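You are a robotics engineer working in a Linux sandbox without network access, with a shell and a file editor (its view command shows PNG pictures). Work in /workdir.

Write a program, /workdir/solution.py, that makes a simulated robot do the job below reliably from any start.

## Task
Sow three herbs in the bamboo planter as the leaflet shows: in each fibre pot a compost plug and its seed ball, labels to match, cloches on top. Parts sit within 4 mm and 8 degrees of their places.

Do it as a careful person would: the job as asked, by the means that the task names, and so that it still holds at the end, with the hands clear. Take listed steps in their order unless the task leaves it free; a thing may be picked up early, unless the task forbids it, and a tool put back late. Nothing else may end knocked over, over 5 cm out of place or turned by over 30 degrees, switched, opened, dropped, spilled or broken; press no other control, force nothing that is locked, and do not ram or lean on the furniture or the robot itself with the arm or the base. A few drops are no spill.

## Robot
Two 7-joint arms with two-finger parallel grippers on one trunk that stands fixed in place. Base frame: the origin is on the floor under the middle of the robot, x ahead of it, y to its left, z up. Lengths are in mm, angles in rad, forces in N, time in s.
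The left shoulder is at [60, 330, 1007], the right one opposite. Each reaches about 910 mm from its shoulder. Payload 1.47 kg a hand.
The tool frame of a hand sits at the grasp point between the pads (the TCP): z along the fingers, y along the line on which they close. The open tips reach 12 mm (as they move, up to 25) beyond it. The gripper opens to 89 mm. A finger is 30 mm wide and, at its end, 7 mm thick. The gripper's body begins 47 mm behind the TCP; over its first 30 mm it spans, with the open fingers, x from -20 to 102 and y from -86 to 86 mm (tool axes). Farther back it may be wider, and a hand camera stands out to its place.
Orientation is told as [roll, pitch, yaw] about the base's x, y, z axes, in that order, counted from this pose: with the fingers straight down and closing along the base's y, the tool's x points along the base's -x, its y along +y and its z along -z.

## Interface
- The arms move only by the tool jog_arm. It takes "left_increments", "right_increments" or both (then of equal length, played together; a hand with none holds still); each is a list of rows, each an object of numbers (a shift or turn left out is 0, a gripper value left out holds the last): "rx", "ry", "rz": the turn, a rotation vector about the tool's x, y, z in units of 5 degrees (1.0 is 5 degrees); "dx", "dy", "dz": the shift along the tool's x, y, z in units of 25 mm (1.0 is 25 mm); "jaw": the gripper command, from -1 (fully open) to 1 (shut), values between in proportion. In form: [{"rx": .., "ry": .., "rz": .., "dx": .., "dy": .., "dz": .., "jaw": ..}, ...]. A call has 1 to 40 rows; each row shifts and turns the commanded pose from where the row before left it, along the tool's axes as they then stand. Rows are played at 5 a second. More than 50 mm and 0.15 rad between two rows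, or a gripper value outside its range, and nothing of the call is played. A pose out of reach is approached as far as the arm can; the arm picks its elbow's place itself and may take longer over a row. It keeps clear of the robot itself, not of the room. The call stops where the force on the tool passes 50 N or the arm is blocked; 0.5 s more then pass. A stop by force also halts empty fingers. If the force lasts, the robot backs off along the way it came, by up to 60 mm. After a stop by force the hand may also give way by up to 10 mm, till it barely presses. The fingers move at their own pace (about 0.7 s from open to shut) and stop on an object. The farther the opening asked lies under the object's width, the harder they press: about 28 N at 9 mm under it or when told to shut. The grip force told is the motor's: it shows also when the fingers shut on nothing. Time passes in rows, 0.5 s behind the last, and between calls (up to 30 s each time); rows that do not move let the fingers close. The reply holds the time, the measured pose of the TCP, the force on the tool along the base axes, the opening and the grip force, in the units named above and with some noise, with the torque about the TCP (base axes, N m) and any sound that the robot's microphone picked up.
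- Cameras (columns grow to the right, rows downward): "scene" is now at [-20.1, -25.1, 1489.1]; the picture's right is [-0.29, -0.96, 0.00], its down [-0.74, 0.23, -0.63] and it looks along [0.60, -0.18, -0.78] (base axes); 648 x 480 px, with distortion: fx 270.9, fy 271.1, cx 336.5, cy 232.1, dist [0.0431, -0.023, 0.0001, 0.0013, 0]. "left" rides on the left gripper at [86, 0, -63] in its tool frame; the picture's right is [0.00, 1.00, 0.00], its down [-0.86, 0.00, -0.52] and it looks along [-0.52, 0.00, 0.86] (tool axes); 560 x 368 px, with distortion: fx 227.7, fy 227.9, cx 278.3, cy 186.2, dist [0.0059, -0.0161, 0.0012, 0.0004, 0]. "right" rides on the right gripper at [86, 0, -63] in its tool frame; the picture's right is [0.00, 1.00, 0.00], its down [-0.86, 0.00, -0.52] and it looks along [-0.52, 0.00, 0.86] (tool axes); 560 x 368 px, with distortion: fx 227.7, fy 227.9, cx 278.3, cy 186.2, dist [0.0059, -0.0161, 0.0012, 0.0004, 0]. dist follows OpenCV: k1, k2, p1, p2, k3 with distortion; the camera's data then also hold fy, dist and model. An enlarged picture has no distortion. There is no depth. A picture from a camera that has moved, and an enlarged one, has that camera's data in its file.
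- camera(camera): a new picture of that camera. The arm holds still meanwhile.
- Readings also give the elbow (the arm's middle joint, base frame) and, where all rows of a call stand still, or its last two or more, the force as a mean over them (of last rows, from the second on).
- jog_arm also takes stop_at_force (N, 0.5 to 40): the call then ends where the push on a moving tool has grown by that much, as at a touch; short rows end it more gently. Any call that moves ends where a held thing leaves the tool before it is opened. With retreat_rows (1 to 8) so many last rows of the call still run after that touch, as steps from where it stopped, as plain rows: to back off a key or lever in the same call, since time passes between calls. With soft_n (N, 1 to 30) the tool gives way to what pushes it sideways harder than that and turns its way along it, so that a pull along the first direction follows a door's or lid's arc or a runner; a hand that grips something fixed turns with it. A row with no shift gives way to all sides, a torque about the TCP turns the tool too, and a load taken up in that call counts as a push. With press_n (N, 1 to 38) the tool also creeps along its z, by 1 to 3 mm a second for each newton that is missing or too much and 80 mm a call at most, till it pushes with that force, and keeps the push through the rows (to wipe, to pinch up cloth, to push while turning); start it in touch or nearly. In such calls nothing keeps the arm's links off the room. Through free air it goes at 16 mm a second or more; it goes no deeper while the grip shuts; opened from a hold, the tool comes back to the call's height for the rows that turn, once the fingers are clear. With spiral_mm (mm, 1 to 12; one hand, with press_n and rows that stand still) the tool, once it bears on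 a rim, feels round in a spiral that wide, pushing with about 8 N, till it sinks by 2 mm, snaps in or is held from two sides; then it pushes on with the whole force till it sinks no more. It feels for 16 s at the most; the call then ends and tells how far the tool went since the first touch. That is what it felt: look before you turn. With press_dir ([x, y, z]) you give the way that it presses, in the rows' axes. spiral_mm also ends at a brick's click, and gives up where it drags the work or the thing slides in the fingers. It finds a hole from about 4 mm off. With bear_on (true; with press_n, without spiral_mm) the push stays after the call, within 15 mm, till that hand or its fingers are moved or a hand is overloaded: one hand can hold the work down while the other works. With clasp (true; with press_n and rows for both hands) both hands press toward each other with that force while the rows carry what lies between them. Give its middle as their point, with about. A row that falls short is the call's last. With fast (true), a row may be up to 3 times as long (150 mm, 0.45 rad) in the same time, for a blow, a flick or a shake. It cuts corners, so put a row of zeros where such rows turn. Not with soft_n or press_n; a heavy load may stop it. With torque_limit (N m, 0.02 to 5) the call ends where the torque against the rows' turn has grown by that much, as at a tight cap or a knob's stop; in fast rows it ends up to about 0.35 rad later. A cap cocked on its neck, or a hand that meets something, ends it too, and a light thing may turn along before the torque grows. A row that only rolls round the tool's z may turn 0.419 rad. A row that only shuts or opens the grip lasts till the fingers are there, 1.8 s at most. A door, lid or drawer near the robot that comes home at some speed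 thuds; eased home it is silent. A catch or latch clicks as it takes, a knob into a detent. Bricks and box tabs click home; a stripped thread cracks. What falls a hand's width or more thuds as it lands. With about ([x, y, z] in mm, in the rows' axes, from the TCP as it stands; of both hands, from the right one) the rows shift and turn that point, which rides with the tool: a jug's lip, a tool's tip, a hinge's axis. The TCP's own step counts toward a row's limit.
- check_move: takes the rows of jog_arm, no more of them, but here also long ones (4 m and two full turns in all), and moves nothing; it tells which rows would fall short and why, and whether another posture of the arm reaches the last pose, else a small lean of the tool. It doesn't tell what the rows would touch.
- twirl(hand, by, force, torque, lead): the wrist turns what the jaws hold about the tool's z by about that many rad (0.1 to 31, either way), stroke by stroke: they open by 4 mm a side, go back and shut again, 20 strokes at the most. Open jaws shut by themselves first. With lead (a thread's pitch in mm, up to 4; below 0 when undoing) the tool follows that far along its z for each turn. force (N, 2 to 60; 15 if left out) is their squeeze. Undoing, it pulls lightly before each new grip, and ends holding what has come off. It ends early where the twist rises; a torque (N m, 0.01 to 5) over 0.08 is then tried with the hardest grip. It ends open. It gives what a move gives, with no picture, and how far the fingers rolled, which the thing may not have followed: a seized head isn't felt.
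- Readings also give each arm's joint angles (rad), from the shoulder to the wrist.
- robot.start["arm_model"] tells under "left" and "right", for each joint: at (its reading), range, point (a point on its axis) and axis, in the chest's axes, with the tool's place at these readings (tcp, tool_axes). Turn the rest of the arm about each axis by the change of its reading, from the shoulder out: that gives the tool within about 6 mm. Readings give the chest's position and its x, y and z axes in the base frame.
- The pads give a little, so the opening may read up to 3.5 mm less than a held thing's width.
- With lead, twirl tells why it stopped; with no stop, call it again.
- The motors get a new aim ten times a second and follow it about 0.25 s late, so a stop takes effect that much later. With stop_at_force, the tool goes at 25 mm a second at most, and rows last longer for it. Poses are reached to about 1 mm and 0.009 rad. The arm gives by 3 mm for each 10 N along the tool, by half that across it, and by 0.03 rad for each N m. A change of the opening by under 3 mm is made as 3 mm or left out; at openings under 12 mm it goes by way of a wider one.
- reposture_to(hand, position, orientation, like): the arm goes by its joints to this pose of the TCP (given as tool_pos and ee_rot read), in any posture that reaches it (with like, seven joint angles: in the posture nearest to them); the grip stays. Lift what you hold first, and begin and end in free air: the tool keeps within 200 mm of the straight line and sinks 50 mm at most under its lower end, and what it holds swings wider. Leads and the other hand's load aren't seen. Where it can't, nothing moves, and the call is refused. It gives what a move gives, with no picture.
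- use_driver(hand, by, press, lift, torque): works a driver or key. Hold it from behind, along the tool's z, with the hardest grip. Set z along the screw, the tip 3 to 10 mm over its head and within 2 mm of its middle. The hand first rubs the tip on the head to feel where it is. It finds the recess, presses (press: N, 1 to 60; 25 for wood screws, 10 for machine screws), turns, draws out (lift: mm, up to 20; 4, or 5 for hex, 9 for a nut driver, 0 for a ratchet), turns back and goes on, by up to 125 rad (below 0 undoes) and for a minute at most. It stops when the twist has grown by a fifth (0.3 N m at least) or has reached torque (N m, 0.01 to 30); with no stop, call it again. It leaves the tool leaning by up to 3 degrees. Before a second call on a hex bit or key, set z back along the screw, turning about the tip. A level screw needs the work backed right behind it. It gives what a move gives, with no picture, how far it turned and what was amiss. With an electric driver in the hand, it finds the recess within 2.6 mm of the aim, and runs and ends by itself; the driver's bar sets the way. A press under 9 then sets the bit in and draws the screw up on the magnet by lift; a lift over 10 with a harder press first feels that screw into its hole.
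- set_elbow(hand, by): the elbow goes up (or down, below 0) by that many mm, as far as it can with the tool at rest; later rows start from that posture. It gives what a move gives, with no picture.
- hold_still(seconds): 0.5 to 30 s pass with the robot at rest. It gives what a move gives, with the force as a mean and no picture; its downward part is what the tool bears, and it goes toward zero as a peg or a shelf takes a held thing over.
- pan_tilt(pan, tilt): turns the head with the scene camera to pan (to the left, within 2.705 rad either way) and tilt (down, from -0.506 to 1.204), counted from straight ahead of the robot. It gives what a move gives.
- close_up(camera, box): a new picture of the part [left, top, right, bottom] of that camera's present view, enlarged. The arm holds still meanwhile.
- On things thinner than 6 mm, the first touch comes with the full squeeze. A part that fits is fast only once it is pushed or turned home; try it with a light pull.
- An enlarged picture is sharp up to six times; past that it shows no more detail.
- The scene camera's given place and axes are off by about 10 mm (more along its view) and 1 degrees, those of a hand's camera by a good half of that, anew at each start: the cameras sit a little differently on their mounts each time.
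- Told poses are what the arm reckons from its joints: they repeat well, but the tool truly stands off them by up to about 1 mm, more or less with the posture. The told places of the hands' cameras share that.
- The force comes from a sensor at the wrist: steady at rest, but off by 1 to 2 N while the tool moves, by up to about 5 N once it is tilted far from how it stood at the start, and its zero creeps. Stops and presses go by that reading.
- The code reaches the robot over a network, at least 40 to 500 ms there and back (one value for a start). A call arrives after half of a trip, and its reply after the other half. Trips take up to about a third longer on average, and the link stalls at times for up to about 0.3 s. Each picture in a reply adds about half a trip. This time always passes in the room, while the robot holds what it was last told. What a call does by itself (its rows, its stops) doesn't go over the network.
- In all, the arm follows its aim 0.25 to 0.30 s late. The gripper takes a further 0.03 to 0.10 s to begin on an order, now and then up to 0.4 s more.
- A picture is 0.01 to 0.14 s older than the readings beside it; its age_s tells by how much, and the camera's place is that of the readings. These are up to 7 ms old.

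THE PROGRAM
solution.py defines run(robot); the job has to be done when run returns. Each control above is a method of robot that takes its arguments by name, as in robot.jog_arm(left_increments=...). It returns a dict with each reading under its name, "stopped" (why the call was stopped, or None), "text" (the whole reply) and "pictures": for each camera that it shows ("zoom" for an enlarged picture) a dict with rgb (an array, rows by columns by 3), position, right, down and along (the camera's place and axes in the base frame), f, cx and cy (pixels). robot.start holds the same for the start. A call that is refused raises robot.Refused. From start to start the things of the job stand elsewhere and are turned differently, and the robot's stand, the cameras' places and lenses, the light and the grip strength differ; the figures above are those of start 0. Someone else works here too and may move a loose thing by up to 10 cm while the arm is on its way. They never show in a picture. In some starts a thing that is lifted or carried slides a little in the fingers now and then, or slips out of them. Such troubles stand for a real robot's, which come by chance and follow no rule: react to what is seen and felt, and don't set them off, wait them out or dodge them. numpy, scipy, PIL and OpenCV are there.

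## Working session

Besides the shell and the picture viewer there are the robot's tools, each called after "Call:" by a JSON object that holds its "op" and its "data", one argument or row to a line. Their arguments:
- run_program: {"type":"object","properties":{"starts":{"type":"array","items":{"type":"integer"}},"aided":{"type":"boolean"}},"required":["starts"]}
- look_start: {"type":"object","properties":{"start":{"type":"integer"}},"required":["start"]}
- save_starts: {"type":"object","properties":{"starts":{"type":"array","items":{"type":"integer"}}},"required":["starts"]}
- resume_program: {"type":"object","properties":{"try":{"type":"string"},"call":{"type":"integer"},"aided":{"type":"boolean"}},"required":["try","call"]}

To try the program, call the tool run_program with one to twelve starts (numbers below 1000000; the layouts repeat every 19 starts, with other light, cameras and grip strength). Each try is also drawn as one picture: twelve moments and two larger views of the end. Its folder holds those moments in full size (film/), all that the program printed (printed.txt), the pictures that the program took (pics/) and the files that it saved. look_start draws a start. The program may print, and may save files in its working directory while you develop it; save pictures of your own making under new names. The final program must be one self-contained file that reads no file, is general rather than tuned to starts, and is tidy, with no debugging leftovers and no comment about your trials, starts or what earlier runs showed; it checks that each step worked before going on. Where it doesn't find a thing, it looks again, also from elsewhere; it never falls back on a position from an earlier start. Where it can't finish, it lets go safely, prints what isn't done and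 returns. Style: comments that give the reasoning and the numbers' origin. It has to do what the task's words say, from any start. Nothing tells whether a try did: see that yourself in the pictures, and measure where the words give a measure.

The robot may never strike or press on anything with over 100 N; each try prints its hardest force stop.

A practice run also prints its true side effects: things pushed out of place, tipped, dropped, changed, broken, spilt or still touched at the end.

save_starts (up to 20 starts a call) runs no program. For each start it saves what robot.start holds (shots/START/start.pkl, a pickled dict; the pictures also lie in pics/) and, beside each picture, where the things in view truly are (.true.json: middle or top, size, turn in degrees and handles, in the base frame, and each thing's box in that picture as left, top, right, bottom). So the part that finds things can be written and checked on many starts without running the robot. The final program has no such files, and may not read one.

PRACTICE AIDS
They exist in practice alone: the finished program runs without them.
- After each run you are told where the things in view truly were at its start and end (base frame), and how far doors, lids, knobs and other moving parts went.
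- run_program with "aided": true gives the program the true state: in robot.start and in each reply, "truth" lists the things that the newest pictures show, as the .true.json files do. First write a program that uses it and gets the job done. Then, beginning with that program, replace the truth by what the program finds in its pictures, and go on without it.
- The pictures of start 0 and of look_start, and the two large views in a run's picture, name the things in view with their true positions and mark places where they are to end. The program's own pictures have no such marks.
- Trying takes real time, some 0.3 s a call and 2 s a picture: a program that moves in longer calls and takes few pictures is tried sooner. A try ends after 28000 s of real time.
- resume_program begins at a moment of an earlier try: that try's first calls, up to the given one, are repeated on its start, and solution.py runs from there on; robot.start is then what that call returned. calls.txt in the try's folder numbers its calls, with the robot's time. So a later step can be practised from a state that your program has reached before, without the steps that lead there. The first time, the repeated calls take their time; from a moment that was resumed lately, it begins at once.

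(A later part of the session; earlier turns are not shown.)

```bash
cd /workdir && sed -n 1,400p src/e_job.py
```

```text
# ---------------------------------------------------------------------------- the table

STEPS = (Pot, Plug, Ball, Label, Cloche)  # the leaflet's order


def grid(corners, spacing):
    """Points all over the parallelogram with those four corners."""
    a, b = corners[1] - corners[0], corners[3] - corners[0]
    s, t = np.meshgrid(*[np.linspace(0, 1, int(np.linalg.norm(v) / spacing) + 2) for v in (a, b)])
    return corners[0] + s.reshape(-1, 1) * a + t.reshape(-1, 1) * b


class Table:
    """What is known to stand on the table."""

    def __init__(self, planter):
        self.planter = planter
        self.leaflet = None
        self.herbs = list(HERBS)
        self.parts = []
        self.block = None  # corners of the top of the block that holds the labels
        self.spots = []    # places that are known to be on the table

    @property
    def z(self):
        return self.planter.p[2] - PLANTER_HEIGHT

    @property
    def empty(self):
        return all(part.station is None for part in self.parts)

    def seat(self, kind, station):
        return self.planter @ upright(STATIONS[station], *kind.seat)

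    def colour(self, kind, station):
        return self.herbs[station] if kind in (Ball, Label) else None

    def like(self, kind, colour):
        return [p for p in self.parts if isinstance(p, kind) and p.colour is colour]

    def lacks(self, kind, colour):
        """How many such parts are not accounted for."""
        return (1 if colour else len(STATIONS)) - len(self.like(kind, colour))

    def placed(self, kind, station):
        return next((p for p in self.parts if isinstance(p, kind) and p.station == station), None)

    def candidates(self, kind, station):
        """The loose parts that may go to that station, or only those that lie in its way.  The
        nearest comes first, so that none stands under its path; a fallen one comes last, when
        there is more room round it."""
        parts = self.like(kind, self.colour(kind, station))
        loose = sorted((p for p in parts if p.station is None),
                       key=lambda p: (p.fallen, self.miss(p, station)))
        return [p for p in loose if self.miss(p, station) < 65.0] or loose

    def obstacles(self, without=()):
        clouds = [self.planter(grid(rectangle(PLANTER_HALF), 12.0))]
        clouds += [p.pose(p.body[::1 + len(p.body) // 60]) for p in self.parts if p not in without]
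        if self.leaflet:
            clouds.append(self.leaflet(grid(LEAFLET, 16.0)))
        if self.block is not None:
            clouds.append(grid(self.block, 10.0))
        return np.vstack(clouds)

    def note_layout(self):
        """What the parts tell as they are laid out: the labels show where their block is,
        and the table surely runs on between the pots and the plugs."""
        labels = [p.pose.p for p in self.parts if isinstance(p, Label)]
        if len(labels) > 1:
            frame = upright(*np.mean(labels, axis=0)[:2], self.z, bearing(labels[1] - labels[0]))
            self.block = frame(rectangle(BLOCK_HALF, BLOCK_HEIGHT))
        places = [p.pose.p for p in self.parts if isinstance(p, (Pot, Plug))]
        self.spots = [(a + b) / 2 for a, b in itertools.combinations_with_replacement(places, 2)]

    def free_spots(self, part):
        """The five spots with the most room, and with 60 mm round them at least."""
        points = self.obstacles([part])
        room = [np.linalg.norm((points - spot)[:, :2], axis=1).min() for spot in self.spots]
        return [self.spots[i] for i in np.argsort(room)[::-1][:5] if room[i] > 60.0]

    def uncluttered(self, view):
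        """The picture without the known parts and without the leaflet's drawings of them."""
        return view.without([p.pose(p.body) for p in self.parts]
                            + ([self.leaflet(LEAFLET)] if self.leaflet else []))

    def showing(self, part, view):
        """The picture without the pots and cloches that stand in front of that part."""
        def distance(other):
            return np.linalg.norm(other.middle - view.camera.p)

        return view.without([p.pose(p.body) for p in self.parts
                             if isinstance(p, (Pot, Cloche)) and distance(p) < distance(part)])

    def could_hold(self, part, pose):
        """Whether a part can really be there: in reach, on the table or on something low that
        stands there, and not inside the planter, whose wells and coloured dots look like parts."""
        middle = self.planter.inverse()(pose([0.0, 0.0, part.height / 2]))
        beside = (np.abs(middle[:2]) - PLANTER_HALF).max()
        over_table = pose(part.body)[:, 2].min() - self.z
        return (np.linalg.norm(pose.p - SHOULDER) < 1020.0
                and -6.0 < over_table < (18.0 if beside > 150.0 else 80.0)
                and (middle[2] > 0.0 or beside > 5.0))

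    def notice(self, views, kind, colour):
        """Add the parts of one kind that these pictures show standing as they were laid out."""
        part, level = kind(colour), np.r_[self.planter.p[:2], self.z + kind.stand]
        sightings = [(fit.match ** 4 * view.scale(fit.pose.p), fit.pose) for view in views
                     for fit in find_standing(view, part, level, 560.0)
                     if self.could_hold(part, fit.pose)]
        # A place counts by all the sightings near it, and the sharpest of those tells the pose.
        while sightings and self.lacks(kind, colour):
            near = np.array([[np.linalg.norm(a.p - b.p) < 20.0 for _, a in sightings]
                             for _, b in sightings])
            group = near[np.argmax(near @ [weight for weight, _ in sightings])]
            best = max((s for s, member in zip(sightings, group) if member), key=lambda s: s[0])
            self.parts.append(kind(colour, best[1]))
            sightings = [s for s, member in zip(sightings, group) if not member]

    def notice_stray(self, views, kind, colour, near):
        """Add one such part that these two pictures show, wherever and however it has come to
        rest.  Returns whether there was one."""
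        part = kind(colour)
        for station in range(len(STATIONS)):
            if self.colour(kind, station) is colour and not self.placed(kind, station) \
                    and self.try_seat(views, part, station):
                self.parts.append(part)
                return True
        views = [self.uncluttered(view) for view in views]
        shapes = [kind(colour)] + ([FlatLabel(colour)] if kind is Label else [])
        found = [(fit, part) for part in shapes
                 for z in (self.z + part.stand / 2, self.planter.p[2])
                 for fit in find_stray(views, part, np.r_[near[:2], z], 320.0)
                 if self.could_hold(part, fit.pose)]
        if found:
            fit, part = max(found, key=lambda pair: pair[0].match)
            part.pose, part.stray = self.at_rest(part, fit.pose), True
            self.parts.append(part)
        return bool(found)

    def at_rest(self, part, pose):
        """A pose that was measured from afar, set right on the level that the part rests on."""
        for tilt in (0.0, part.lying):
            if tilt is not None and abs(pose.tilt - tilt) < STRAIGHT and type(part) is not Label:
                pose = part.laid(pose([0.0, 0.0, part.height / 2]), bearing(pose.R[:, 2]), tilt)
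        gaps = np.array([self.z, self.z + part.stand, self.planter.p[2]]) \
            - pose(part.body)[:, 2].min()
        gap = min(gaps, key=abs)
        return pose.shifted(gap * UP) if abs(gap) < 6.0 else pose

    def try_seat(self, views, part, station):
        """Measure the part at that station; returns whether it shows there.  It counts as in
        place within 3 mm and 6 degrees, which leaves the rest of the task's 4 mm and 8 degrees
        for the error of measuring.  A slot leaves a label less play than that, and what lies
        deep in a pot cannot be taken out again."""
        seat, part.sunk = self.seat(part, station), part.buried
        moves = freedom(4, 4, 0.5, 0.4 * part.lean)
        fit = max((part.fit(views, seat.shifted(by), moves, 5.0)
                   for by in [np.zeros(3), *circle(3.0, 0.0, 5)]), key=lambda fit: fit.match)
        if fit.match < part.least_seated or fit.seen < 0.3:
            return False
        part.pose = fit.pose
        limit = 4.5 if isinstance(part, Label) else 3.0
        if part.holder or self.miss(part, station) < limit and fit.pose.tilt < 6.0:
            part.station = station
        part.stray = part.station is None
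        return True

    def miss(self, part, station):
        return float(np.linalg.norm((part.middle - self.seat(part, station).p)[:2]))

    def move_planter(self, x, y, yaw):
        pose = upright(x, y, self.planter.p[2], yaw)
        shift = pose @ self.planter.inverse()
        for part in self.parts:
            if part.station is not None:
                part.pose = shift @ part.pose
        self.planter = pose

    def track_planter(self, view):
        """Take the planter's place from this picture, which takes out the error of the arm's
        posture.  Returns whether it shows within a few millimetres of where it was."""
        view, outline = self.uncluttered(view), planter_outline(self.empty)
        fit = fit_outline([view], outline, self.planter, freedom(2, 2, yaw=1), (5, 3, 1.5, 1))

        def crosswise(view, pose):  # the long edges would also match after a push along them
            return [edge.where(abs(edge.ahead[:, 1]) > 0.7) for edge in outline(view, pose)]

        ends = fit_outline([view], crosswise, fit.pose, freedom(0.1), (1.5,))
        if fit.match < 0.55 or ends.match < 0.15 and ends.seen > 0.08:
            return False
        self.move_planter(*fit.pose.p[:2], fit.pose.yaw)
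        return True

    def recover_planter(self, view):
        """The same, in a wide picture, for a planter that may have been pushed farther.  That
        does not turn it round, and with pots in its wells its front is hard to tell."""
        before = self.planter
        fit = find_planter(view, before.p, 280.0, self.empty)
        for pose in [fit.pose, before] if fit else [before]:
            self.move_planter(*pose.p[:2], before.yaw + wrap(2.0 * (pose.yaw - before.yaw)) / 2.0)
            if self.track_planter(view):
                return True
        return False


# ---------------------------------------------------------------------------- the job

@dataclass
class Plan:
    grip: Pose
    take: Stance
    put: Stance
    seats: bool  # whether it ends in the planter rather than on a free spot


class Sower:
    # Where the hand looks from: x, y and z in the planter's frame, heading against the
    # planter's, pitch.  Each shows the planter and, beyond it, one side of the table.  The
    # four headings and the two pitches set the camera's mount apart from the planter's place.
    LOOKOUTS = ((0, -70, 176, 90, 0), (-110, -30, 190, 180, 20), (0, -50, 226, 270, 25),
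                (20, -50, 200, 340, 0))

    def __init__(self, robot):
        self.robot = robot
        self.arm = Arm(robot)
        self.table = None
        self.shaken = False  # whether a setback may have moved the planter

    # ---- finding things

    def lookouts(self):
        planter = self.table.planter
        stances = [Stance(planter([x, y, z]), planter.yaw + heading, pitch)
                   for x, y, z, heading, pitch in self.LOOKOUTS]
        return [Stance(s.p, s.outward + np.clip(s.heading - s.outward, 35.0, 325.0), s.pitch)
                for s in stances]

    def look_from_head(self):
        """The head's pictures and the planter in them.  The head turns if it is not in view."""
        ahead = np.array([600.0, -100.0, TABLE_Z + PLANTER_HEIGHT])
        for pan in (None, -0.3, 0.2, -0.8):
            if pan is not None:
                self.robot.pan_tilt(pan=pan, tilt=0.85)
            wide = View(self.robot.camera(camera="scene")["pictures"]["scene"])
            near = View(close_up(self.robot, "scene", wide, ahead + [0, -100, 0], 1000.0))
            fit = find_planter(near, ahead, 500.0) or find_planter(wide, ahead, 500.0)
            if fit:
                return wide, near, fit.pose
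        raise Setback("the planter is nowhere to be seen")

    def survey(self):
        """Find the planter, calibrate the hand camera on it, and find everything else."""
        arm = self.arm
        arm.take_home_posture()
        wide, near, rough = self.look_from_head()
        table = self.table = Table(upright(*rough.p[:2], TABLE_Z + PLANTER_HEIGHT, rough.yaw))
        table.leaflet = find_leaflet(wide, rough)
        sightings, close, around = [], [], []
        for stance in self.lookouts():
            self.travel(stance, margin=40.0)
            view = arm.look(table.planter.p, 360.0)
            fit = find_planter(view, table.planter.p, 220.0)
            if fit:
                fit = fit_outline([view], planter_outline(True), fit.pose, freedom(5, 5, 5, 1, 1),
                                  (1.5, 1.0, 1.0))
                sightings.append((view.told, view.told.inverse() @ fit.pose))
                close.append(view)
            around.append(arm.look())
        if len(sightings) < 3:
            raise Setback("the hand camera does not find the planter")
        mount, planter, misfit = solve_mount(sightings)
        if misfit.max() > 5.0:
            raise Setback("the planter moved while it was being measured")

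        arm.mount, table.planter = mount, planter
        for view in close + around:
            view.camera = view.told @ mount
        for view in (wide, near):
            view.camera = planter @ rough.inverse() @ view.told
        arm.gains = white_balance(close[0], planter)
        near.rebalance(white_balance(near, planter))
        for view in close + around:
            view.rebalance(arm.gains)
        table.leaflet = find_leaflet(wide, planter)
        table.herbs = next(filter(None, (read_herbs(v, planter) for v in close)), table.herbs)
        views = [table.uncluttered(view) for view in [near] + around]
        for kind in STEPS:
            for colour in HERBS if kind in (Ball, Label) else (None,):
                table.notice(views, kind, colour)
        table.note_layout()

    def outlooks(self, place, swing):
        """Two stances 70 mm apart from which the camera has that place 270 mm ahead of it, or
        None.  At swing 0 it is on the hand's far side; more pitch then keeps the wrist in reach."""
        heading, camera = bearing(place - SHOULDER) + 180.0 + swing, self.arm.camera_in_tool
        points = self.table.obstacles()
        for pitch in (20.0, 35.0, 50.0):
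            middle = Stance(place - hand_axes(heading, pitch) @ camera([0.0, 0.0, 270.0]),
                            heading, pitch)
            pair = middle.aside(-35.0), middle.aside(35.0)
            if all(s.spare_reach() > 5.0 and self.room(s, FULL_OPENING, points) > 15.0
                   for s in pair):
                return pair
        return None

    def search(self, kind, colour, near):
        """Look for the parts of that kind that are not accounted for: from three sides round the
        place near which one was last, then round the planter and beyond either end of it."""
        table = self.table
        places = [near] + [table.planter([x, -60.0, 0.0]) for x in (0.0, -270.0, 270.0)]
        for place, swing in itertools.product(places, (0.0, -80.0, 80.0)):
            place = np.r_[place[:2], table.z + 25.0]
            views = []
            with contextlib.suppress(NoWay):
                for outlook in self.outlooks(place, swing) or ():
                    self.travel(outlook, margin=60.0)  # the lost part may stand on the planter
                    self.arm.set_jaws(FULL_OPENING)
                    views.append(self.arm.look())
            while len(views) == 2 and table.notice_stray(views, kind, colour, place):
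                if not table.lacks(kind, colour):
                    return

    def watch_planter(self, view):
        if not self.table.track_planter(view) and not self.table.recover_planter(self.arm.look()):
            raise Setback("the planter is not where it was")

    def look_for_planter(self):
        """Measure it anew, from a lookout that shows all of it."""
        for stance in self.lookouts():
            with contextlib.suppress(NoWay):
                self.travel(stance, margin=60.0)
                if self.table.recover_planter(self.arm.look()):
                    self.shaken = False
                    return
        raise Setback("the planter is nowhere to be seen")

    # ---- planning

    @staticmethod
    def ways(start, goal):
        """Ways up, across and down, the lowest and shortest first.  Some bow towards the
        shoulder, which leads round the leaflet and keeps a high way within reach.  The last
        ones slope, for an end at which the arm cannot reach the other end's height."""
        low, high = sorted((start.p[2], goal.p[2]))
        heights = [*np.arange(high, high + 200.0, 10.0), *np.arange(low, high, 20.0)]
        for z, bow in sorted(itertools.product(heights, (0.0, 80.0, 160.0)),
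                             key=lambda way: (way[0] < high, 3.0 * abs(way[0] - high) + way[1])):
            up, over = (end.raised(max(z - end.p[2], 0.0)) for end in (start, goal))
            middle = (up.p + over.p) / 2
            middle += bow * unit((SHOULDER - middle) * [1.0, 1.0, 0.0])
            heading, pitch = (up.heading + over.heading) / 2, (up.pitch + over.pitch) / 2
            yield up, Stance(middle, heading, pitch), over

    def travel(self, goal, margin=12.0):
        """Go there by the first way that clears everything by margin, or else by the most.
        The last 40 mm down are left to settle_at, which feels its way."""
        arm, start = self.arm, self.arm.stance
        points = self.table.obstacles([arm.load])
        if self.room(goal, arm.opening, points) <= 0.0:
            raise NoWay("there is no room for the hand")
        if np.linalg.norm(goal.p - start.p) + 2 * abs(goal.heading - start.heading) > 12.0:
            bodies = [(Pose(np.zeros(3)), hand_boxes(arm.opening))]
            if arm.load:
                bodies.append((arm.grip, [(arm.load.body.min(axis=0), arm.load.body.max(axis=0))]))
            most, best = 5.0, None
            for up, middle, over in self.ways(start, goal):
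                steps = up.steps_to(middle, 20.0) + middle.steps_to(over, 20.0)
                if min(step.spare_reach() for step in steps) < 0.0:
                    continue
                room = min(clearance(step.pose @ place, boxes, points)
                           for step in [up] + steps for place, boxes in bodies)
                if room > most + 1.0:
                    near = goal.raised(min(over.p[2] - goal.p[2], 40.0))
                    most, best = room, (up, up, middle, over, over, near)
                if most > margin:
                    break
            if best is None:
                raise NoWay("there is no free way")
            if not arm.move(*best, pace=30.0 if arm.load else 40.0):
                raise Setback("the hand was stopped on its way")
        arm.settle_at(goal, 1.5)

    def room(self, stance, opening, points):
        """How far the hand keeps from those points and, but for its fingertips, from the table.
        That counts fourfold, since its height is known much better than the places of things."""
        boxes = hand_boxes(opening)
        return min(clearance(stance.pose, boxes, points),
                   4.0 * (lowest(stance.pose, boxes[2:]) - self.table.z))

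    @staticmethod
    def stance_for(pose, grip, heading):
        """The stance at which a part that is held with that grip has that pose."""
        axis = turn("z", -heading) @ pose.R[:, 2]
        pitch = np.degrees(np.arctan2(grip.R[0, 2], -grip.R[2, 2]) + np.arctan2(axis[0], axis[2]))
        return Stance(pose.p - hand_axes(heading, pitch) @ grip.p, heading, float(pitch))

    def best_stance(self, part, pose, grip, opening, carry, points):
```

```bash
cd /workdir && sed -n '401,$p' src/e_job.py
```

```text
        """(cost, stance) of the best heading to hold the part there and to raise it to the
        height carry.  With the camera over the planter's far end the hand sees along all of it."""
        options = []
        for heading in part.headings(pose):
            stance = self.stance_for(pose, grip, heading)
            both = stance, stance.raised(max(carry - pose.p[2], 0.0))
            if min(s.spare_reach() for s in both) < 10.0 or not -38.0 < stance.pitch < 66.0:
                continue
            room = min(self.room(s, opening, points) for s in both)
            if room > 1.0:
                swing = abs(wrap(heading - self.table.planter.yaw - 180.0))
                cost = 4.0 * max(0.0, 12.0 - room) + 0.25 * abs(stance.pitch) + 0.05 * swing
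                options.append((cost, stance))
        return min(options, key=lambda option: option[0], default=(np.inf, None))

    def best_plan(self, part, grips, goals, station=None):
        """The cheapest way to bring the part to one of the goals with one of the grips, or None.
        The hand pitches only as far as the reach, the neighbours or the part's tilt call for."""
        table, source = self.table, part.straightened()
        at_source = table.obstacles([part])
        # The fingers end just over the pot that takes a plug or a ball.
        inside = part.holder and station is not None
        at_goal = table.obstacles([part] + [p for p in table.parts
                                            if inside and p.station == station])
        carry = table.planter.p[2] + (95.0 if isinstance(part, (Cloche, Label)) else 50.0)
        least, plan = np.inf, None
        for grip in grips:
            first, take = self.best_stance(part, source, grip, part.jaws[0], carry, at_source)
            for goal in goals if first < least else []:
                second, put = self.best_stance(part, goal, grip, part.jaws[2], carry, at_goal)
                if first + second < least:
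                    least, plan = first + second, Plan(grip, take, put, station is not None)
        return plan

    def plan(self, part, station):
        """A fallen part is first stood up on a free spot; a label cannot stand, and goes straight
        to its slot.  If it lies awkwardly for that, it is laid down again across the arm's way."""
        seat = [self.table.seat(part, station).shifted(part.drop * UP)]
        if not part.fallen:
            pitches = sorted(range(-25 if part.pose.tilt > STRAIGHT else 0, 60, 5), key=abs)
            return self.best_plan(part, [part.grip(pitch) for pitch in pitches], seat, station)
        spots = self.table.free_spots(part)
        across = [part.laid(spot, bearing(spot - SHOULDER) + 90.0, part.lying) for spot in spots]
        across = [p.shifted((self.table.z - p(part.body)[:, 2].min()) * UP) for p in across]
        best = (seat, station) if isinstance(part, Label) else ([upright(*s) for s in spots], None)
        choices = [(part.holds[0], *best)] + [(height, across, None) for height in part.holds]
        plans = (self.best_plan(part, [part.righting_grip(pitch, height)
                                       for pitch in range(-105, 106, 5)], goals, place)
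                 for height, goals, place in choices)
        return next(filter(None, plans), None)

    # ---- taking and putting

    def look_from_side(self, part, over):
        """A second picture, which tells how a stray part rests and how a label is turned.  The
        list is empty if there is no room for the hand on either side."""
        def leeway(stance):
            return min(stance.spare_reach(), self.room(stance, self.arm.opening, points))

        points = self.table.obstacles()
        for rise in (0.0, 30.0, 60.0):
            side = max((over.raised(rise).aside(by) for by in (-60.0, 60.0)), key=leeway)
            if leeway(side) > 10.0:
                self.travel(side)
                return [self.table.showing(part, self.arm.look(part.middle, 170.0))]
        return []

    def take(self, part, grip, heading):
        """Look at the part from just over it until it shows where it is expected, grip it and
        lift it clear."""
        arm = self.arm
        arm.set_jaws(part.jaws[0])
        grasp = self.stance_for(part.straightened(), grip, heading)
        hover = 17.0 + part.pose(part.body)[:, 2].max() - lowest(grasp.pose, hand_boxes(part.width))
        doubtful = isinstance(part, Label) or part.stray
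        slanting = self.look_from_side(part, grasp.raised(hover)) if doubtful else []
        for _ in range(6):
            self.travel(grasp.raised(hover))
            view = self.table.showing(part, arm.look(part.middle, 150.0))
            fit = part.locate([view] + slanting, part.pose, 8.0)
            if fit.match < part.least_match:
                raise Setback(f"the {part} is not where it was")
            part.pose, before = fit.pose, grasp
            heading = min(part.headings(part.pose), key=lambda h: abs(wrap(h - before.heading)))
            grasp = self.stance_for(part.straightened(), grip, heading)
            if np.linalg.norm(grasp.p - before.p) + 0.2 * abs(grasp.heading - before.heading) < 1.5:
                break
        else:
            raise Setback(f"the {part} does not stay still")

        # For a flat label the fingers go on till they touch what it lies on, if that is near.
        flat = isinstance(part, FlatLabel)
        arm.move(grasp.raised(-5.0 if flat else 0.0), pace=6.0, touch=4.0)
        if arm.tool.p[2] > grasp.p[2] + (8.0 if flat else 4.5):
            raise Setback(f"the fingers met something on the way down to the {part}")
        if isinstance(part, Pot):
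            arm.set_jaws(62.0)  # a short last stroke does not hit the thin wall
        arm.set_jaws(part.jaws[1])
        if not arm.holds_something() or arm.opening > part.width + 5.0:
            arm.set_jaws(part.jaws[0])
            raise Setback(f"the fingers did not close on the {part}")
        arm.load, arm.source = part, arm.stance
        arm.grip = arm.tool.inverse() @ grasp.pose @ grip
        part.sunk, part.held = 0.0, True
        if not arm.move(arm.stance.raised(34.0), pace=12.0):
            raise Setback(f"the {part} did not come up with the hand")

    def measure_load(self, view):
        """The pads keep the part between them, but it may have slid or turned there."""
        arm, part = self.arm, self.arm.load
        expected = arm.tool @ arm.grip
        across = arm.tool.R[:, 1]
        ahead, zero = np.cross(across, UP), np.zeros(3)
        sink = 0.3 if isinstance(part, Label) else 2.0  # seen edge on, a label shows no size
        moves = [np.r_[3.0 * ahead, zero], np.r_[3.0 * across, zero], np.r_[sink * UP, zero]]
        if not isinstance(part, Ball):
            moves.append(np.r_[zero, 3.0 * across])
        if isinstance(part, (Label, Plug)):  # a plug may lie along one pad with its taper
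            moves.append(np.r_[zero, (3.0 if isinstance(part, Plug) else 0.5) * ahead])
        fit = max((part.fit([view], expected, moves, reach, part.pinch) for reach in (3.0, 10.0)),
                  key=lambda fit: fit.match)
        if fit.match < 0.5:
            raise Setback(f"the {part} is not in the fingers as it should be")
        # Half hidden by the fingers, a round part is measured to some 1 mm along the line of
        # sight.  A smaller change than twice that says less than the look before the grip.
        shift = fit.pose.p - expected.p
        steady = np.hypot(shift @ ahead, shift[2]) < 2.0 and not isinstance(part, Label)
        part.pose = expected.shifted((shift @ across) * across) if steady else fit.pose
        arm.grip = arm.tool.inverse() @ part.pose

    def target(self, part, station):
        """The pose to bring the part to.  A plug or a ball has at least 1.4 mm of play in what
        takes it; 1 mm of that is used to make up for the miss of that part."""
        seat = self.table.seat(part, station)
        if part.holder is None:
            return seat
        miss = (self.table.placed(part.holder, station).middle - seat.p) * [1.0, 1.0, 0.0]
        return seat.shifted(miss * max(0.0, 1.0 - 1.0 / (np.linalg.norm(miss) + 1e-6)))

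    def line_up(self, part, station, heading, aside):
        """Hold the part just over its way in, by a picture that shows both it and the planter.
        Returns the stance that would seat it."""
        arm, table = self.arm, self.table
        label, lift = isinstance(part, Label), part.entry + 7.0
        last = None
        for _ in range(4):
            target = self.target(part, station).shifted(aside * table.planter.R[:, 1])
            heading = min(part.headings(target), key=lambda h: abs(wrap(h - heading)))
            seated = self.stance_for(target, arm.grip, heading)
            # A label would hide its slot from the camera, so it is held back for the picture.
            back = turn("z", heading) @ [16.0 if label else 0.0, 0.0, 0.0]
            outlook = Stance(seated.p + back + lift * UP, heading, seated.pitch)
            if last and np.linalg.norm(outlook.pose(arm.grip.p) - last.pose(arm.grip.p)) < 2.5:
                break
            self.travel(outlook)
            last = outlook
            view = arm.look(target.p + (lift + 8.0) * UP, 210.0)
            self.measure_load(view)
            self.watch_planter(view)
        else:
            raise Setback(f"the {part} does not stay still")
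        if label:
            arm.settle_at(seated.raised(lift), 0.35, arm.grip.p, table.planter.R[:, 1])
        else:
            arm.settle_at(seated.raised(lift), 0.7, arm.grip.p, np.eye(3)[:2])
        return seated

    def put(self, part, station, heading):
        """Lower the part into its place until it touches down, and let it go."""
        arm = self.arm
        # A label has 0.8 mm of play in its slot: if it lands beside it, feel to either side.
        for aside in (0.0, 0.0, 0.7, -0.7, 1.4, -1.4):
            seated = self.line_up(part, station, heading, aside)
            goal = seated.raised(part.drop)
            if not arm.move(goal, pace=4.0, touch=3.0) and isinstance(part, Label) \
                    and arm.tool.p[2] < seated.p[2] + part.entry - 3.5:
                arm.move(goal, pace=4.0, touch=8.0)  # its point is in, and rubs on the slot's end
            if arm.tool.p[2] < goal.p[2] + 8.0:  # on any rim it would have stopped far higher
                break
            arm.move(seated.raised(part.entry + 7.0), pace=12.0)
        else:
            raise Setback(f"the {part} does not go into its place")
        self.release(part, self.table.seat(part, station))

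    def set_down(self, part, stance):
        """Lower the part onto a free spot until it touches the table, and let it go."""
        arm = self.arm
        self.travel(stance.raised(34.0))
        arm.move(stance.raised(-4.0), pace=4.0, touch=3.0)
        self.release(part, self.table.at_rest(part, arm.tool @ arm.grip))

    def release(self, part, pose):
        arm = self.arm
        arm.load, part.held, part.pose = None, False, pose
        arm.set_jaws(part.jaws[2])
        clear = pose(part.body)[:, 2].max() + 20.0 - lowest(arm.tool, hand_boxes(arm.opening))
        arm.move(arm.stance.raised(max(clear, 45.0)), pace=15.0)

    def centre(self, part, station):
        """A plug may bounce aside as it lands, or as its ball does.  The fingertips fit into the
        pot beside the plug's hollow; they press on the plug lightly and slide it."""
        arm, outlook = self.arm, self.arm.stance
        opening = 20.0 if isinstance(part, Ball) else 12.0
        top = self.table.seat(Plug, station)([0.0, 0.0, Plug().height])
        way = (top - part.middle) * [1.0, 1.0, 0.0]
        # Half of the way lies on either side of the middle, which keeps them off the pot's wall.
        start = Stance(top - way / 2 + fingertip(opening) * UP, outlook.heading)
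        arm.set_jaws(opening)
        arm.settle_at(start.raised(20.0))
        arm.move(start.raised(-4.0), pace=4.0, touch=2.0)
        arm.slide(way, 4.0)
        arm.move(arm.stance.raised(20.0), outlook, pace=12.0)
        arm.set_jaws(part.jaws[2])

    def inspect(self, part, station):
        """Measure the part in its place, and centre it if it lies in a pot and is off.  A plug
        is held to 1.8 mm, since its ball has 1.4 mm of play in it."""
        limit = {Plug: 1.8, Ball: 2.8}.get(type(part), np.inf)
        for corrections_left in (3, 2, 1, 0):
            view = self.arm.look(part.middle, 210.0)
            self.watch_planter(view)
            if not self.table.try_seat([view], part, station):
                raise Setback(f"the {part} is not in its place")
            if self.table.miss(part, station) < limit or not corrections_left:
                return
            self.centre(part, station)

    def let_go(self):
        """After a setback: return what the hand holds to where it was taken, and rise clear."""
        arm, part = self.arm, self.arm.load
        if part is not None:
            try:
                if arm.holds_something():
                    self.travel(arm.source.raised(34.0))
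                    arm.move(arm.source, pace=4.0, touch=3.0)
            except Setback:
                if arm.holds_something():  # no way back: set it down on what is under it
                    foot = (arm.tool @ arm.grip).p[2]
                    arm.load = None
                    arm.move(arm.stance.raised(self.table.z - foot), pace=4.0, touch=3.0)
            arm.load = None
            arm.set_jaws(part.jaws[2])
        if self.table and arm.tool.p[2] < self.table.z + 150.0:
            arm.move(arm.stance.raised(self.table.z + 150.0 - arm.tool.p[2]), pace=15.0)

    def unflip(self):
        """A steep pitch can take the wrist through its straight pose, onto a branch that does
        not reach the whole table.  The way back by the joints starts over the leaflet's height."""
        arm = self.arm
        if arm.wrist_flipped:
            high = arm.stance.raised(self.table.z + 330.0 - arm.tool.p[2])
            arm.move(Stance(high.p + 0.15 * (SHOULDER - high.p) * [1.0, 1.0, 0.0],
                            high.heading, high.pitch))
            if arm.tool.p[2] > self.table.z + 250.0:
                arm.take_home_posture()

    def fill(self, kind, station):
        """Bring a part of that kind to the station, in six attempts at most."""
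        table = self.table
        colour, last_seen = table.colour(kind, station), None
        for _ in range(6):
            part = None
            try:
                self.unflip()
                if self.shaken:
                    self.look_for_planter()
                if table.lacks(kind, colour):
                    self.search(kind, colour, self.arm.tool.p if last_seen is None else last_seen)
                if table.placed(kind, station):
                    return
                plans = ((p, self.plan(p, station)) for p in table.candidates(kind, station))
                part, plan = next((pair for pair in plans if pair[1]), (None, None))
                if part is None:
                    print(f"The hand finds no {kind(colour)} that it can get at.")
                    return
                self.take(part, plan.grip, plan.take.heading)
                if not plan.seats:
                    self.set_down(part, plan.put)
                    continue
                self.put(part, station, plan.put.heading)
                self.inspect(part, station)
                if part.station == station:
                    return
            except Setback as setback:
                print(f"Station {station + 1}: {setback}.")
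                self.let_go()
                self.shaken = True
                if part is not None:
                    table.parts.remove(part)
                    last_seen = self.arm.tool.p

    def sow(self):
        for attempts_left in (2, 1, 0):
            try:
                self.survey()
                break
            except Setback:
                if not attempts_left:
                    raise
        table = self.table
        for kind in STEPS:
            # The far station first, so that nothing is carried over what is already there.
            source = [p.pose.p for p in table.parts if isinstance(p, kind)] or [table.planter.p]
            order = (0, 1, 2) if table.planter.inverse()(np.mean(source, axis=0))[0] > 0 \
                else (2, 1, 0)
            for station in order * 2:  # a part that was hemmed in may be free the second time
                if not table.placed(kind, station):
                    self.fill(kind, station)
            if not all(table.placed(kind, station) for station in order):
                break  # the next step would cover up what is missing
        self.unflip()
        self.travel(self.lookouts()[1])

    def report(self):
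        for kind in STEPS:
            for station in range(len(STATIONS)):
                part = self.table and self.table.placed(kind, station)
                if not part:
                    print(f"Not done: the {kind.name} at station {station + 1}.")
                elif self.table.miss(part, station) > 4.0:
                    print(f"Not done: the {part} at station {station + 1} sits "
                          f"{self.table.miss(part, station):.1f} mm off its place.")


def run(robot):
    sower = Sower(robot)
    try:
        park_left_arm(robot)
        sower.sow()
    except (Setback, robot.Refused) as reason:
        print(f"Giving up: {reason}")
        sower.let_go()
    sower.report()
```

```bash
cd /workdir && ls runs | tail -15 && cat mkstate.py && cat debug.py && sed -n 255,275p runs/043_start72/calls.txt | cut -c1-300
```

```text
042_start4
042_start7
042_start9
043_start63
043_start64
043_start65
043_start66
043_start67
043_start68
043_start69
043_start70
043_start71
043_start72
043_start73
043_start74
"mkstate.py RUN PIC: a restore(robot) function that rebuilds the Sower as it was at that picture"
import sys,glob,pickle,base64
f=glob.glob(f'runs/{sys.argv[1]}/{sys.argv[2].zfill(3)}_*.pkl')[0]
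d=pickle.load(open(f,'rb')); d.pop('pic'); d.pop('truth')
first=pickle.load(open(sorted(glob.glob(f'runs/{sys.argv[1]}/*_take.pkl'))[0],'rb'))
d['first']=first['parts']
print(f'''
import base64 as _b64
_D=_pickle.loads(_b64.b64decode({base64.b64encode(pickle.dumps(d))!r}))
def restore(robot):
    rep=dict(robot.r.hold_still(seconds=0.5)); rep['pictures']=robot.r.camera(camera='right')['pictures']; robot.start=rep
    w=Sower(robot); P=lambda t:None if t is None else Pose(*t)
    w.arm.mount,w.arm.gains=P(_D['mount']),_D['gains']; w.table=Table(P(_D['planter'])); w.table.leaflet=P(_D['leaflet'])
    w.table.parts=[globals()[k](c and globals()[c],P(p)) for k,c,p,*_ in _D['first']]; w.table.note_layout(); w.table.parts=[]
    for k,c,p,st,sunk,held in _D['parts']:
        q=globals()[k](c and globals()[c],P(p)); q.station,q.sunk,q.held=st,sunk,held; w.table.parts.append(q)
        if held: w.arm.load,w.arm.grip,w.arm.source=q,P(_D['grip']),w.arm.stance
    return w
''')


# ---- development layer (not part of the final program)
import pickle as _pickle, time as _time, traceback as _tb, builtins as _b
np.set_printoptions(precision=2, suppress=True, linewidth=200)
_LOG=open('log.txt','w'); _S={'n':0,'calls':0,'truth':[],'t':0,'tag':''}
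def _log(*a): _LOG.write(f"[{_S['calls']} {_S['t']:.0f}s] "+' '.join(str(x) for x in a)+'\n'); _LOG.flush()
def print(*a): _log('PRINT',*a); _b.print(*a)
class _R:
    def __init__(s,r): s.r=r; s.start=r.start; s.Refused=r.Refused
    def __getattr__(s,k):
        f=getattr(s.r,k)
        def g(**kw):
            assert _S['calls']<900,'dev cap'
            rep=f(**kw); _S['calls']+=1; _S['t']=rep.get('time',_S['t'])
            if rep.get('truth'): _S['truth']=rep['truth']
            if k in('camera','close_up'):
                pic=dict(list(rep['pictures'].values())[0]); pic['png']=cv2.imencode('.png',pic.pop('rgb')[...,::-1])[1]; _S['n']+=1
                w=_S['w']; a=w.arm; P=lambda p:None if p is None else (p.p,p.R)
                _pickle.dump(dict(pic=pic,cam=kw['camera'],truth=rep.get('truth'),pose=P(a.tool),width=a.opening,mount=P(a.mount),gains=a.gains,grip=P(a.grip) if a.load else None,planter=P(w.table.planter) if w.table else None,leaflet=P(w.table.leaflet) if w.table else None,
                    parts=[(type(p).__name__,p.colour and p.colour.__name__,P(p.pose),p.station,p.sunk,p is a.load) for p in w.table.parts] if w.table else []),open(f"{_S['n']:03d}_{_S['tag']}.pkl",'wb'))
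            else:
                ex=[l[:160] for l in rep['text'].split('\n') if not l.startswith(('left','right','time','chest','head'))]
                if ex: _log('   reply',ex,rep.get('right_tool_pos'),rep.get('right_force'),rep.get('right_grip_width'))
                _S['rep']=rep
            return rep
        return g
def _wrap(cls,name,post):
    f=getattr(cls,name)
    def g(self,*a,**k):
        old=_S['tag']
        if name in('line_up','inspect'): _S['tag']=f"{type(a[0]).__name__}{a[1]}_{name}"
        if name=='take': _S['tag']=f"{type(a[0]).__name__}_take"
        if name in('search','survey'): _S['tag']=name
        try: r=f(self,*a,**k); post(self,r,*a,**k)
        finally: _S['tag']=old
        return r
    setattr(cls,name,g)
def _truth(key,near):
    T=[t for t in _S['truth'] if key in t['name']]
    if not T: return ''
    t=min(T,key=lambda t:np.linalg.norm(near-t['centre'])); return f"| est-true {near-t['centre']} tilt {t['tilt']}"
def _mv(s,r,*goals,**k):
    g=goals[-1]; e=s.tool.p-g.p; w=Rotation.from_matrix(s.tool.R@g.pose.R.T).as_rotvec(degrees=True); rep=_S['rep']
    _log('  move',g.p.round(1),round(g.heading),round(g.pitch,1),'top',round(max(x.p[2] for x in goals)),k,'err',e.round(1),w.round(1),'q',np.round(rep['right_joint angles'],1),'F',rep['right_force'],s.opening,s.squeeze,'' if r else 'STOPPED')
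_wrap(Arm,'move',_mv)
_wrap(Arm,'set_jaws',lambda s,r,o:_log('  jaws',o,s.opening,s.squeeze))
_pf=Part.fit
def _fit(s,view,start,moves,reach,pivot=None):
    f=_pf(s,view,start,moves,reach,pivot)
    if s.pose is not None and (type(s) is not Label or pivot) and 'inspect' not in _S['tag']: _log('  fit',_S['n'],s,f'm {f.match:.2f} seen {f.seen:.2f} d',(f.pose.p-start.p)@_S['w'].table.planter.R,f'tilt {f.pose.tilt:.1f}',_truth(s.name,f.pose([0,0,s.height/2])))
    return f
Part.fit=_fit
_wrap(Label,'locate',lambda s,f,v,p,r:s.pose is not None and _log('  fit',_S['n'],s,f'm {f.match:.2f} d',f.pose.p-p.p,f'tilt {f.pose.tilt:.1f} yaw {f.pose.yaw:.1f}',_truth(s.name,f.pose([0,0,s.height/2]))))
_wrap(Table,'try_seat',lambda s,r,v,p,st:_log('  SEAT',_S['n'],p,st,r,*([(s.seat(p,st).inverse()(p.middle))[:2],round(p.pose.tilt,1)] if r else [])))
_wrap(Table,"track_planter",lambda s,r,*a:_log("  planter",r,s.planter.p,round(s.planter.yaw,2)))
_wrap(Table,'notice_stray',lambda s,r,*a:_log('STRAY',r,*([s.parts[-1],type(s.parts[-1]).__name__,s.parts[-1].pose.p,round(s.parts[-1].pose.tilt),s.parts[-1].station,_truth(s.parts[-1].name,s.parts[-1].middle)] if r else [])))
_wrap(Sower,'survey',lambda s,r:_log('SURVEY',len(s.table.parts),s.table.planter.p,round(s.table.planter.yaw,1),'mount',s.arm.mount.p,Rotation.from_matrix(s.arm.mount.R).as_rotvec(degrees=True),[h.__name__ for h in s.table.herbs],s.table.leaflet and s.table.leaflet.p,[(str(p),p.pose.p.round().tolist()) for p in s.table.parts]))
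_sm=solve_mount
def solve_mount(x):
    r=_sm(x); _log('misfit',r[2]); return r
_wrap(Sower,'search',lambda s,r,*a:None)
_wrap(Sower,'plan',lambda s,r,p,st:_log('PLAN',p,st,p.pose.p.round(),type(p).__name__,'tilt',round(p.pose.tilt),*(['take',round(r.take.heading),round(r.take.pitch),'put',round(r.put.heading),round(r.put.pitch),r.put.p.round(),r.seats] if r else ['none'])))
_wrap(Sower,'take',lambda s,r,*a:None)
_wrap(Sower,'line_up',lambda s,r,*a:None)
_wrap(Sower,'inspect',lambda s,r,p,st:_log('INSPECT',p,st,round(s.table.miss(p,st),2),(s.table.seat(p,st).inverse()(p.middle))[:2],round(p.pose.tilt,1)))
_init=Sower.__init__
def _i(s,r): _S['w']=s; _init(s,r)
Sower.__init__=_i
_run=run
def run(robot):
    try: _run(_R(robot))
    except Exception: _log(_tb.format_exc()); raise
    _log('END cpu',_time.process_time())
255 460.6 s close_up
256 462.1 s jog_arm
257 466.1 s jog_arm
258 468.7 s jog_arm
259 468.9 s close_up
260 470.3 s jog_arm
261 470.5 s close_up
262 472.9 s jog_arm
263 474.8 s jog_arm
264 476.5 s jog_arm
265 478.7 s jog_arm
266 479.9 s hold_still
267 481.1 s hold_still
268 482.2 s jog_arm
269 486.9 s jog_arm
270 487.1 s camera
271 493.6 s jog_arm
272 495.1 s jog_arm
273 496.4 s jog_arm
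274 496.5 s camera
275 499.0 s jog_arm
```

```bash
cd /workdir && grep -n "" runs/043_start72/log.txt | awk -F'[][ ]' '$2>=255 && $2<=300' | cut -c1-330 | head -60; echo; grep -n "" runs/037_start31/log.txt | awk -F'[][ ]' '$2>=205 && $2<=225' | cut -c1-330 | head -40; cat x_drop.py
```

```text
314:[255 460s]   planter True [ 665.27 -224.33  772.98] -49.37
315:[255 460s]   SEAT 66 cloche 0 True [-0.76  0.25] 0.5
316:[255 460s] INSPECT cloche 0 0.8 [-0.76  0.25] 0.5
317:[255 460s] PLAN cloche 1 [ 764. -517.  739.] Cloche tilt 0 take 135 15 put 135 15 [ 660. -234.  867.] True
318:[256 462s]   jaws 44.0 43.6 0.1
319:[257 466s]   move [ 766.5 -519.9  904. ] 135 15.0 top 914 {'pace': 40.0} err [-0.1  0.2 -0.3] [-0.  -0.  -0.1] q [-0.5  0.9  0.4  1.  -0.5  1.1  0.8] F [-0.3, 0.2, -0.7] 43.6 0.0 
320:[258 469s]   move [ 766.5 -519.9  864. ] 135 15.0 top 864 {'pace': 10.0, 'touch': 8.0} err [-0.5  0.  -0.4] [-0. -0. -0.] q [-0.5  0.9  0.4  1.1 -0.6  1.   0.8] F [-0.1, 0.2, -0.7] 43.6 0.1 
321:[259 469s]   fit 67 cloche m 0.94 seen 0.89 d [-2.71 -2.05  0.04] tilt 0.0 
322:[260 470s]   move [ 763.2 -519.2  864.1] 135 15.0 top 864 {'pace': 10.0, 'touch': 8.0} err [ 0.2 -0.1  0.2] [-0. -0. -0.] q [-0.5  0.9  0.4  1.1 -0.6  1.   0.8] F [-0.2, 0.3, -0.3] 43.6 0.2 
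323:[261 470s]   fit 68 cloche m 0.94 seen 0.91 d [ 0.35 -0.04  0.04] tilt 0.0 
324:[262 473s]   move [ 763.4 -519.5  833.1] 135 15.0 top 833 {'pace': 6.0, 'touch': 4.0} err [-0.4 -0.2 -0.4] [-0. -0. -0.] q [-0.5  0.9  0.4  1.1 -0.6  0.9  0.8] F [-0.2, 0.4, -0.6] 43.6 0.1 
325:[263 475s]   jaws 10.0 17.6 20.2
326:[264 476s]   move [ 763.1 -519.6  867. ] 135 15.0 top 867 {'pace': 12.0} err [ 0.4 -0.2  0. ] [0. 0. 0.] q [-0.5  0.9  0.4  1.1 -0.6  1.   0.8] F [-0.1, 0.2, -0.9] 17.6 20.5 
327:[265 479s]    reply ['heard: thud', 'stopped in row 8 (right hand): the held thing left the tool; the commanded pose is now the measured one'] [726.1, -417.7, 915.7] [-0.1, 0.5, -0.7] 9.7
328:[266 480s] PRINT Station 2: the cloche slipped out of the fingers.
329:[268 482s]   jaws 40.0 39.6 0.0
330:[269 487s]   move [ 612.1 -269.9  949. ] 41 0 top 949 {'pace': 40.0} err [-0.3 -0.4 -0.1] [ 0.1  0.1 -0.1] q [-0.2  0.3  0.4  1.7 -0.1  1.1  2.6] F [0.0, 0.2, -1.0] 39.6 0.1 
331:[270 487s]   planter True [ 665.3  -224.86  772.98] -49.4
332:[271 494s]   move [ 723.5 -382.2  949. ] 172 20.0 top 949 {'pace': 40.0} err [-0.8  0.   0.5] [-0.3  0.  -0. ] q [-0.6  0.5  0.7  1.6 -0.5  0.8  0.4] F [0.0, 0.3, -0.6] 39.6 0.1 
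333:[272 495s]   move [ 723.5 -382.2  940.8] 172 20.0 top 941 {'pace': 10.0, 'touch': 8.0} err [ 0.1 -0.3  0.5] [ 0.2 -0.  -0. ] q [-0.6  0.5  0.7  1.6 -0.5  0.8  0.4] F [0.0, 0.5, -1.1] 39.6 0.1 
334:[273 496s]   jaws 89.0 88.9 0.0
335:[275 499s]   move [ 714.3 -451.6  941.3] 172 20.0 top 941 {'pace': 40.0} err [-0.1 -0.1 -0.3] [ 0.2 -0.  -0. ] q [-0.7  0.5  0.7  1.6 -0.4  0.8  0.2] F [-0.1, 0.3, -0.9] 88.9 0.1 
336:[275 499s]   jaws 89.0 88.9 0.1
337:[276 499s]   SEAT 71 cloche 1 False
338:[276 499s]   SEAT 71 cloche 2 False
339:[276 499s] STRAY False
340:[277 504s]   move [ 760.9 -408.9  941.1] 92 20.0 top 941 {'pace': 40.0} err [-0.2 -0.2  0.4] [-0.1 -0.3  0. ] q [-0.1  1.   0.2  0.7 -0.5  1.5  1.6] F [0.0, 0.5, -0.9] 88.9 0.0 
341:[277 504s]   jaws 89.0 88.9 0.0
342:[279 507s]   move [ 691.  -412.   941.5] 92 20.0 top 941 {'pace': 40.0} err [ 0.2 -0.3  0. ] [-0.   0.2 -0.1] q [-0.2  0.6  0.3  1.3 -0.5  1.3  1.7] F [0.0, 0.5, -0.6] 88.9 0.0 
343:[279 507s]   jaws 89.0 88.9 0.0
344:[280 507s]   SEAT 73 cloche 1 False
345:[280 507s]   SEAT 73 cloche 2 False
346:[280 507s] STRAY False
347:[281 514s]   move [ 690.7 -414.5  941.4] 252 20.0 top 941 {'pace': 40.0} err [-0.6 -0.1 -0.5] [-0.2 -0.1  0. ] q [-0.9  0.8  1.   1.4 -0.4  1.2 -1.3] F [0.1, 0.6, -1.1] 88.9 0.0 
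348:[281 514s]   jaws 89.0 88.9 0.0
349:[283 517s]   move [ 757.4 -435.6  941.1] 252 20.0 top 941 {'pace': 40.0} err [-0.3 -0.3  0.1] [-0.  -0.1  0.2] q [-0.5  1.1  0.9  0.7 -0.4  1.5 -1.3] F [0.0, 0.4, -1.1] 88.9 0.0 
350:[283 517s]   jaws 89.0 88.9 0.0
351:[284 517s]   SEAT 75 cloche 1 False
352:[284 517s]   SEAT 75 cloche 2 False
353:[284 517s] STRAY False
354:[285 522s]   move [ 608.2 -230.   941.1] 187 20.0 top 941 {'pace': 40.0} err [-0.3 -0.6  0.2] [0.3 0.2 0.3] q [-0.7  0.2  0.9  2.1 -0.3  0.6  0.2] F [0.2, 0.5, -0.9] 88.9 0.0 
355:[285 522s]   jaws 89.0 88.9 0.0
356:[287 524s]   move [ 616.4 -299.5  941.5] 187 20.0 top 941 {'pace': 40.0} err [-0.1 -0.2  0.5] [0.1 0.1 0.1] q [-0.8  0.2  0.9  2.1 -0.2  0.6  0. ] F [0.1, 0.5, -0.9] 88.9 0.0 
357:[287 524s]   jaws 89.0 88.9 0.0
358:[288 524s]   SEAT 77 cloche 1 False
359:[288 524s]   SEAT 77 cloche 2 False
360:[288 524s] STRAY False
361:[289 529s]   move [ 651.1 -246.7  941.9] 107 20.0 top 942 {'pace': 40.0} err [-0.3 -0.7 -0.7] [ 0.2 -0.1  0.1] q [-0.2  0.5  0.6  1.6 -0.6  1.2  1.8] F [-0.1, 0.5, -1.0] 88.9 0.1 
362:[289 529s]   jaws 89.0 88.9 0.1
363:[291 532s]   move [ 584.1 -266.8  941.3] 107 20.0 top 941 {'pace': 40.0} err [ 0.  -0.8 -0.1] [ 0.2 -0.1  0.1] q [-0.3  0.2  0.6  1.9 -0.5  1.1  1.8] F [0.2, 0.8, -1.2] 88.9 0.0 
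364:[291 532s]   jaws 89.0 88.9 0.0
365:[292 532s]   SEAT 79 cloche 1 False
366:[292 532s]   SEAT 79 cloche 2 False
367:[292 532s] STRAY False
368:[293 539s]   move [ 584.4 -269.4  941.1] 267 20.0 top 941 {'pace': 40.0} err [ 0.  -0.1  0.7] [-0.1  0.2 -0.1] q [-0.7  0.3  0.7  1.9  0.2  1.  -1.6] F [-0.1, 0.3, -1.2] 88.9 0.1 
369:[293 539s]   jaws 89.0 88.9 0.1
370:[295 542s]   move [ 654.3 -273.4  942. ] 267 20.0 top 942 {'pace': 40.0} err [-0.3 -0.   0.1] [-0.1  0.2 -0.1] q [-0.5  0.5  0.6  1.6  0.1  1.1 -1.5] F [-0.2, 0.1, -1.1] 88.9 0.0 
371:[295 542s]   jaws 89.0 88.9 0.0
372:[296 542s]   SEAT 81 cloche 1 False
373:[296 542s]   SEAT 81 cloche 2 False

257:[205 351s]   jaws 44.0 44.1 0.0
258:[206 354s]   move [ 833.8 -385.5  865.2] 150 25.0 top 890 {'pace': 40.0} err [ 0.5 -0.1 -0.3] [-0.1  0.2  0.1] q [-0.1  1.   0.2  1.  -0.5  0.8  0.7] F [-0.5, -0.5, 0.1] 44.1 0.0 
259:[207 354s]   fit 59 cloche m 0.98 seen 0.85 d [-1.86 -0.76  0.05] tilt 0.0 
260:[208 355s]   move [ 831.8 -384.8  865.3] 150 25.0 top 865 {} err [ 1.   0.8 -0.2] [-0.1  0.2  0. ] q [-0.1  1.   0.2  1.  -0.5  0.8  0.7] F [-0.4, -1.0, -0.2] 44.1 0.0 
261:[209 355s]   fit 60 cloche m 0.97 seen 0.86 d [0.12 0.14 0.06] tilt 0.0 
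262:[210 358s]   move [ 832.  -384.8  834.3] 150 25.0 top 834 {'pace': 6.0, 'touch': 4.0} err [0.5 0.8 0.4] [ 0.4 -0.   0.1] q [-0.1  1.   0.2  1.1 -0.5  0.7  0.8] F [-0.7, -0.4, -0.1] 44.1 0.1 
263:[211 359s]   jaws 10.0 17.5 18.9
264:[212 361s]   move [ 832.6 -384.   868.9] 150 24.8 top 869 {'pace': 12.0} err [0.2 0.  0.5] [-0.1 -0.   0. ] q [-0.1  1.   0.2  1.  -0.5  0.8  0.7] F [-0.4, -0.5, -0.2] 17.5 18.6 
265:[213 362s]    reply ['heard: thud', 'stopped in row 5 (right hand): the held thing left the tool; the commanded pose is now the measured one'] [833.3, -384.0, 976.3] [-0.7, -0.6, 0.2] 9.9
266:[214 364s] PRINT Station 1: the cloche slipped out of the fingers.
267:[216 366s]   jaws 40.0 39.9 0.1
268:[216 366s] PRINT Station 1: there is no free way.
269:[216 366s] PRINT Station 1: there is no free way.
270:[216 366s] PRINT Station 1: there is no free way.
271:[216 366s] PRINT Station 1: there is no free way.
272:[216 366s] PRINT Station 1: there is no free way.
273:[216 366s] PRINT Station 2: there is no free way.
274:[216 366s] PRINT Station 2: there is no free way.
275:[216 366s] PRINT Station 2: there is no free way.
276:[216 366s] PRINT Station 2: there is no free way.
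277:[216 366s] PRINT Station 2: there is no free way.
278:[216 366s] PRINT Station 2: there is no free way.
279:[216 366s] PRINT Station 3: there is no free way.
280:[216 366s] PRINT Station 3: there is no free way.
281:[216 366s] PRINT Station 3: there is no free way.
282:[216 366s] PRINT Station 3: there is no free way.
283:[216 366s] PRINT Station 3: there is no free way.
284:[216 366s] PRINT Station 3: there is no free way.
285:[216 366s] PRINT Station 1: there is no free way.
286:[216 366s] PRINT Station 1: there is no free way.
287:[216 366s] PRINT Station 1: there is no free way.
288:[216 366s] PRINT Station 1: there is no free way.
289:[216 366s] PRINT Station 1: there is no free way.
290:[216 366s] PRINT Station 1: there is no free way.
291:[216 366s] PRINT Station 2: there is no free way.
292:[216 366s] PRINT Station 2: there is no free way.
293:[216 366s] PRINT Station 2: there is no free way.
294:[216 366s] PRINT Station 2: there is no free way.
295:[216 366s] PRINT Station 2: there is no free way.
296:[216 366s] PRINT Station 2: there is no free way.

def _exp(robot):
    w=Sower(robot); park_left_arm(robot); w.survey(); arm,table=w.arm,w.table
    plugs=table.like(Plug,None); part=max(plugs,key=lambda p:p.pose.p[0])
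    home=part.pose.p.copy()
    V={'A':[52],'B':[43.2,46.4,52],'C':[46.4,52],'E':[70]}
    for rep in range(7):
        for name,seq in V.items():
            try:
                grip=part.grip(0); h=table.planter.yaw+180
                w.take(part,grip,h)
                sq=(arm.opening,arm.squeeze)
                goal=w.stance_for(upright(*home),arm.grip,h)
                arm.settle_at(goal.raised(19),1.0)
                v=arm.look(arm.tool(arm.grip.p)+21*UP,150.)
                e=arm.tool@arm.grip
                f=_pf(part,[v],e,freedom(3,3,0.3,3),4.0,40.0)
                for o in seq:
                    arm.read(robot.jog_arm(right_increments=[{"jaw": float(1.0 - 2.0 * o / FULL_OPENING)}]))
                arm.load=None; part.held=False
                arm.move(arm.stance.raised(5))
                v=arm.look(home+21*UP,150.)
                g=_pf(part,[v],upright(*home),freedom(10,10,0.3),10.0)
                R=arm.tool.R
                _log('DROP',name,sq,'lean',(np.degrees(f.pose.R[:,2]@R)[:2]).round(1),'foot-exp',((f.pose.p-e.p)@R)[:2].round(1),'end-foot',((g.pose.p-f.pose.p)@R)[:2].round(1),'end-exp',((g.pose.p-e.p)@R)[:2].round(1),round(f.match,2),round(g.match,2))
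                part.pose=upright(*g.pose.p[:2],home[2])
            except Setback as s:
                _log('SETBACK',s); return
_run=_exp
```

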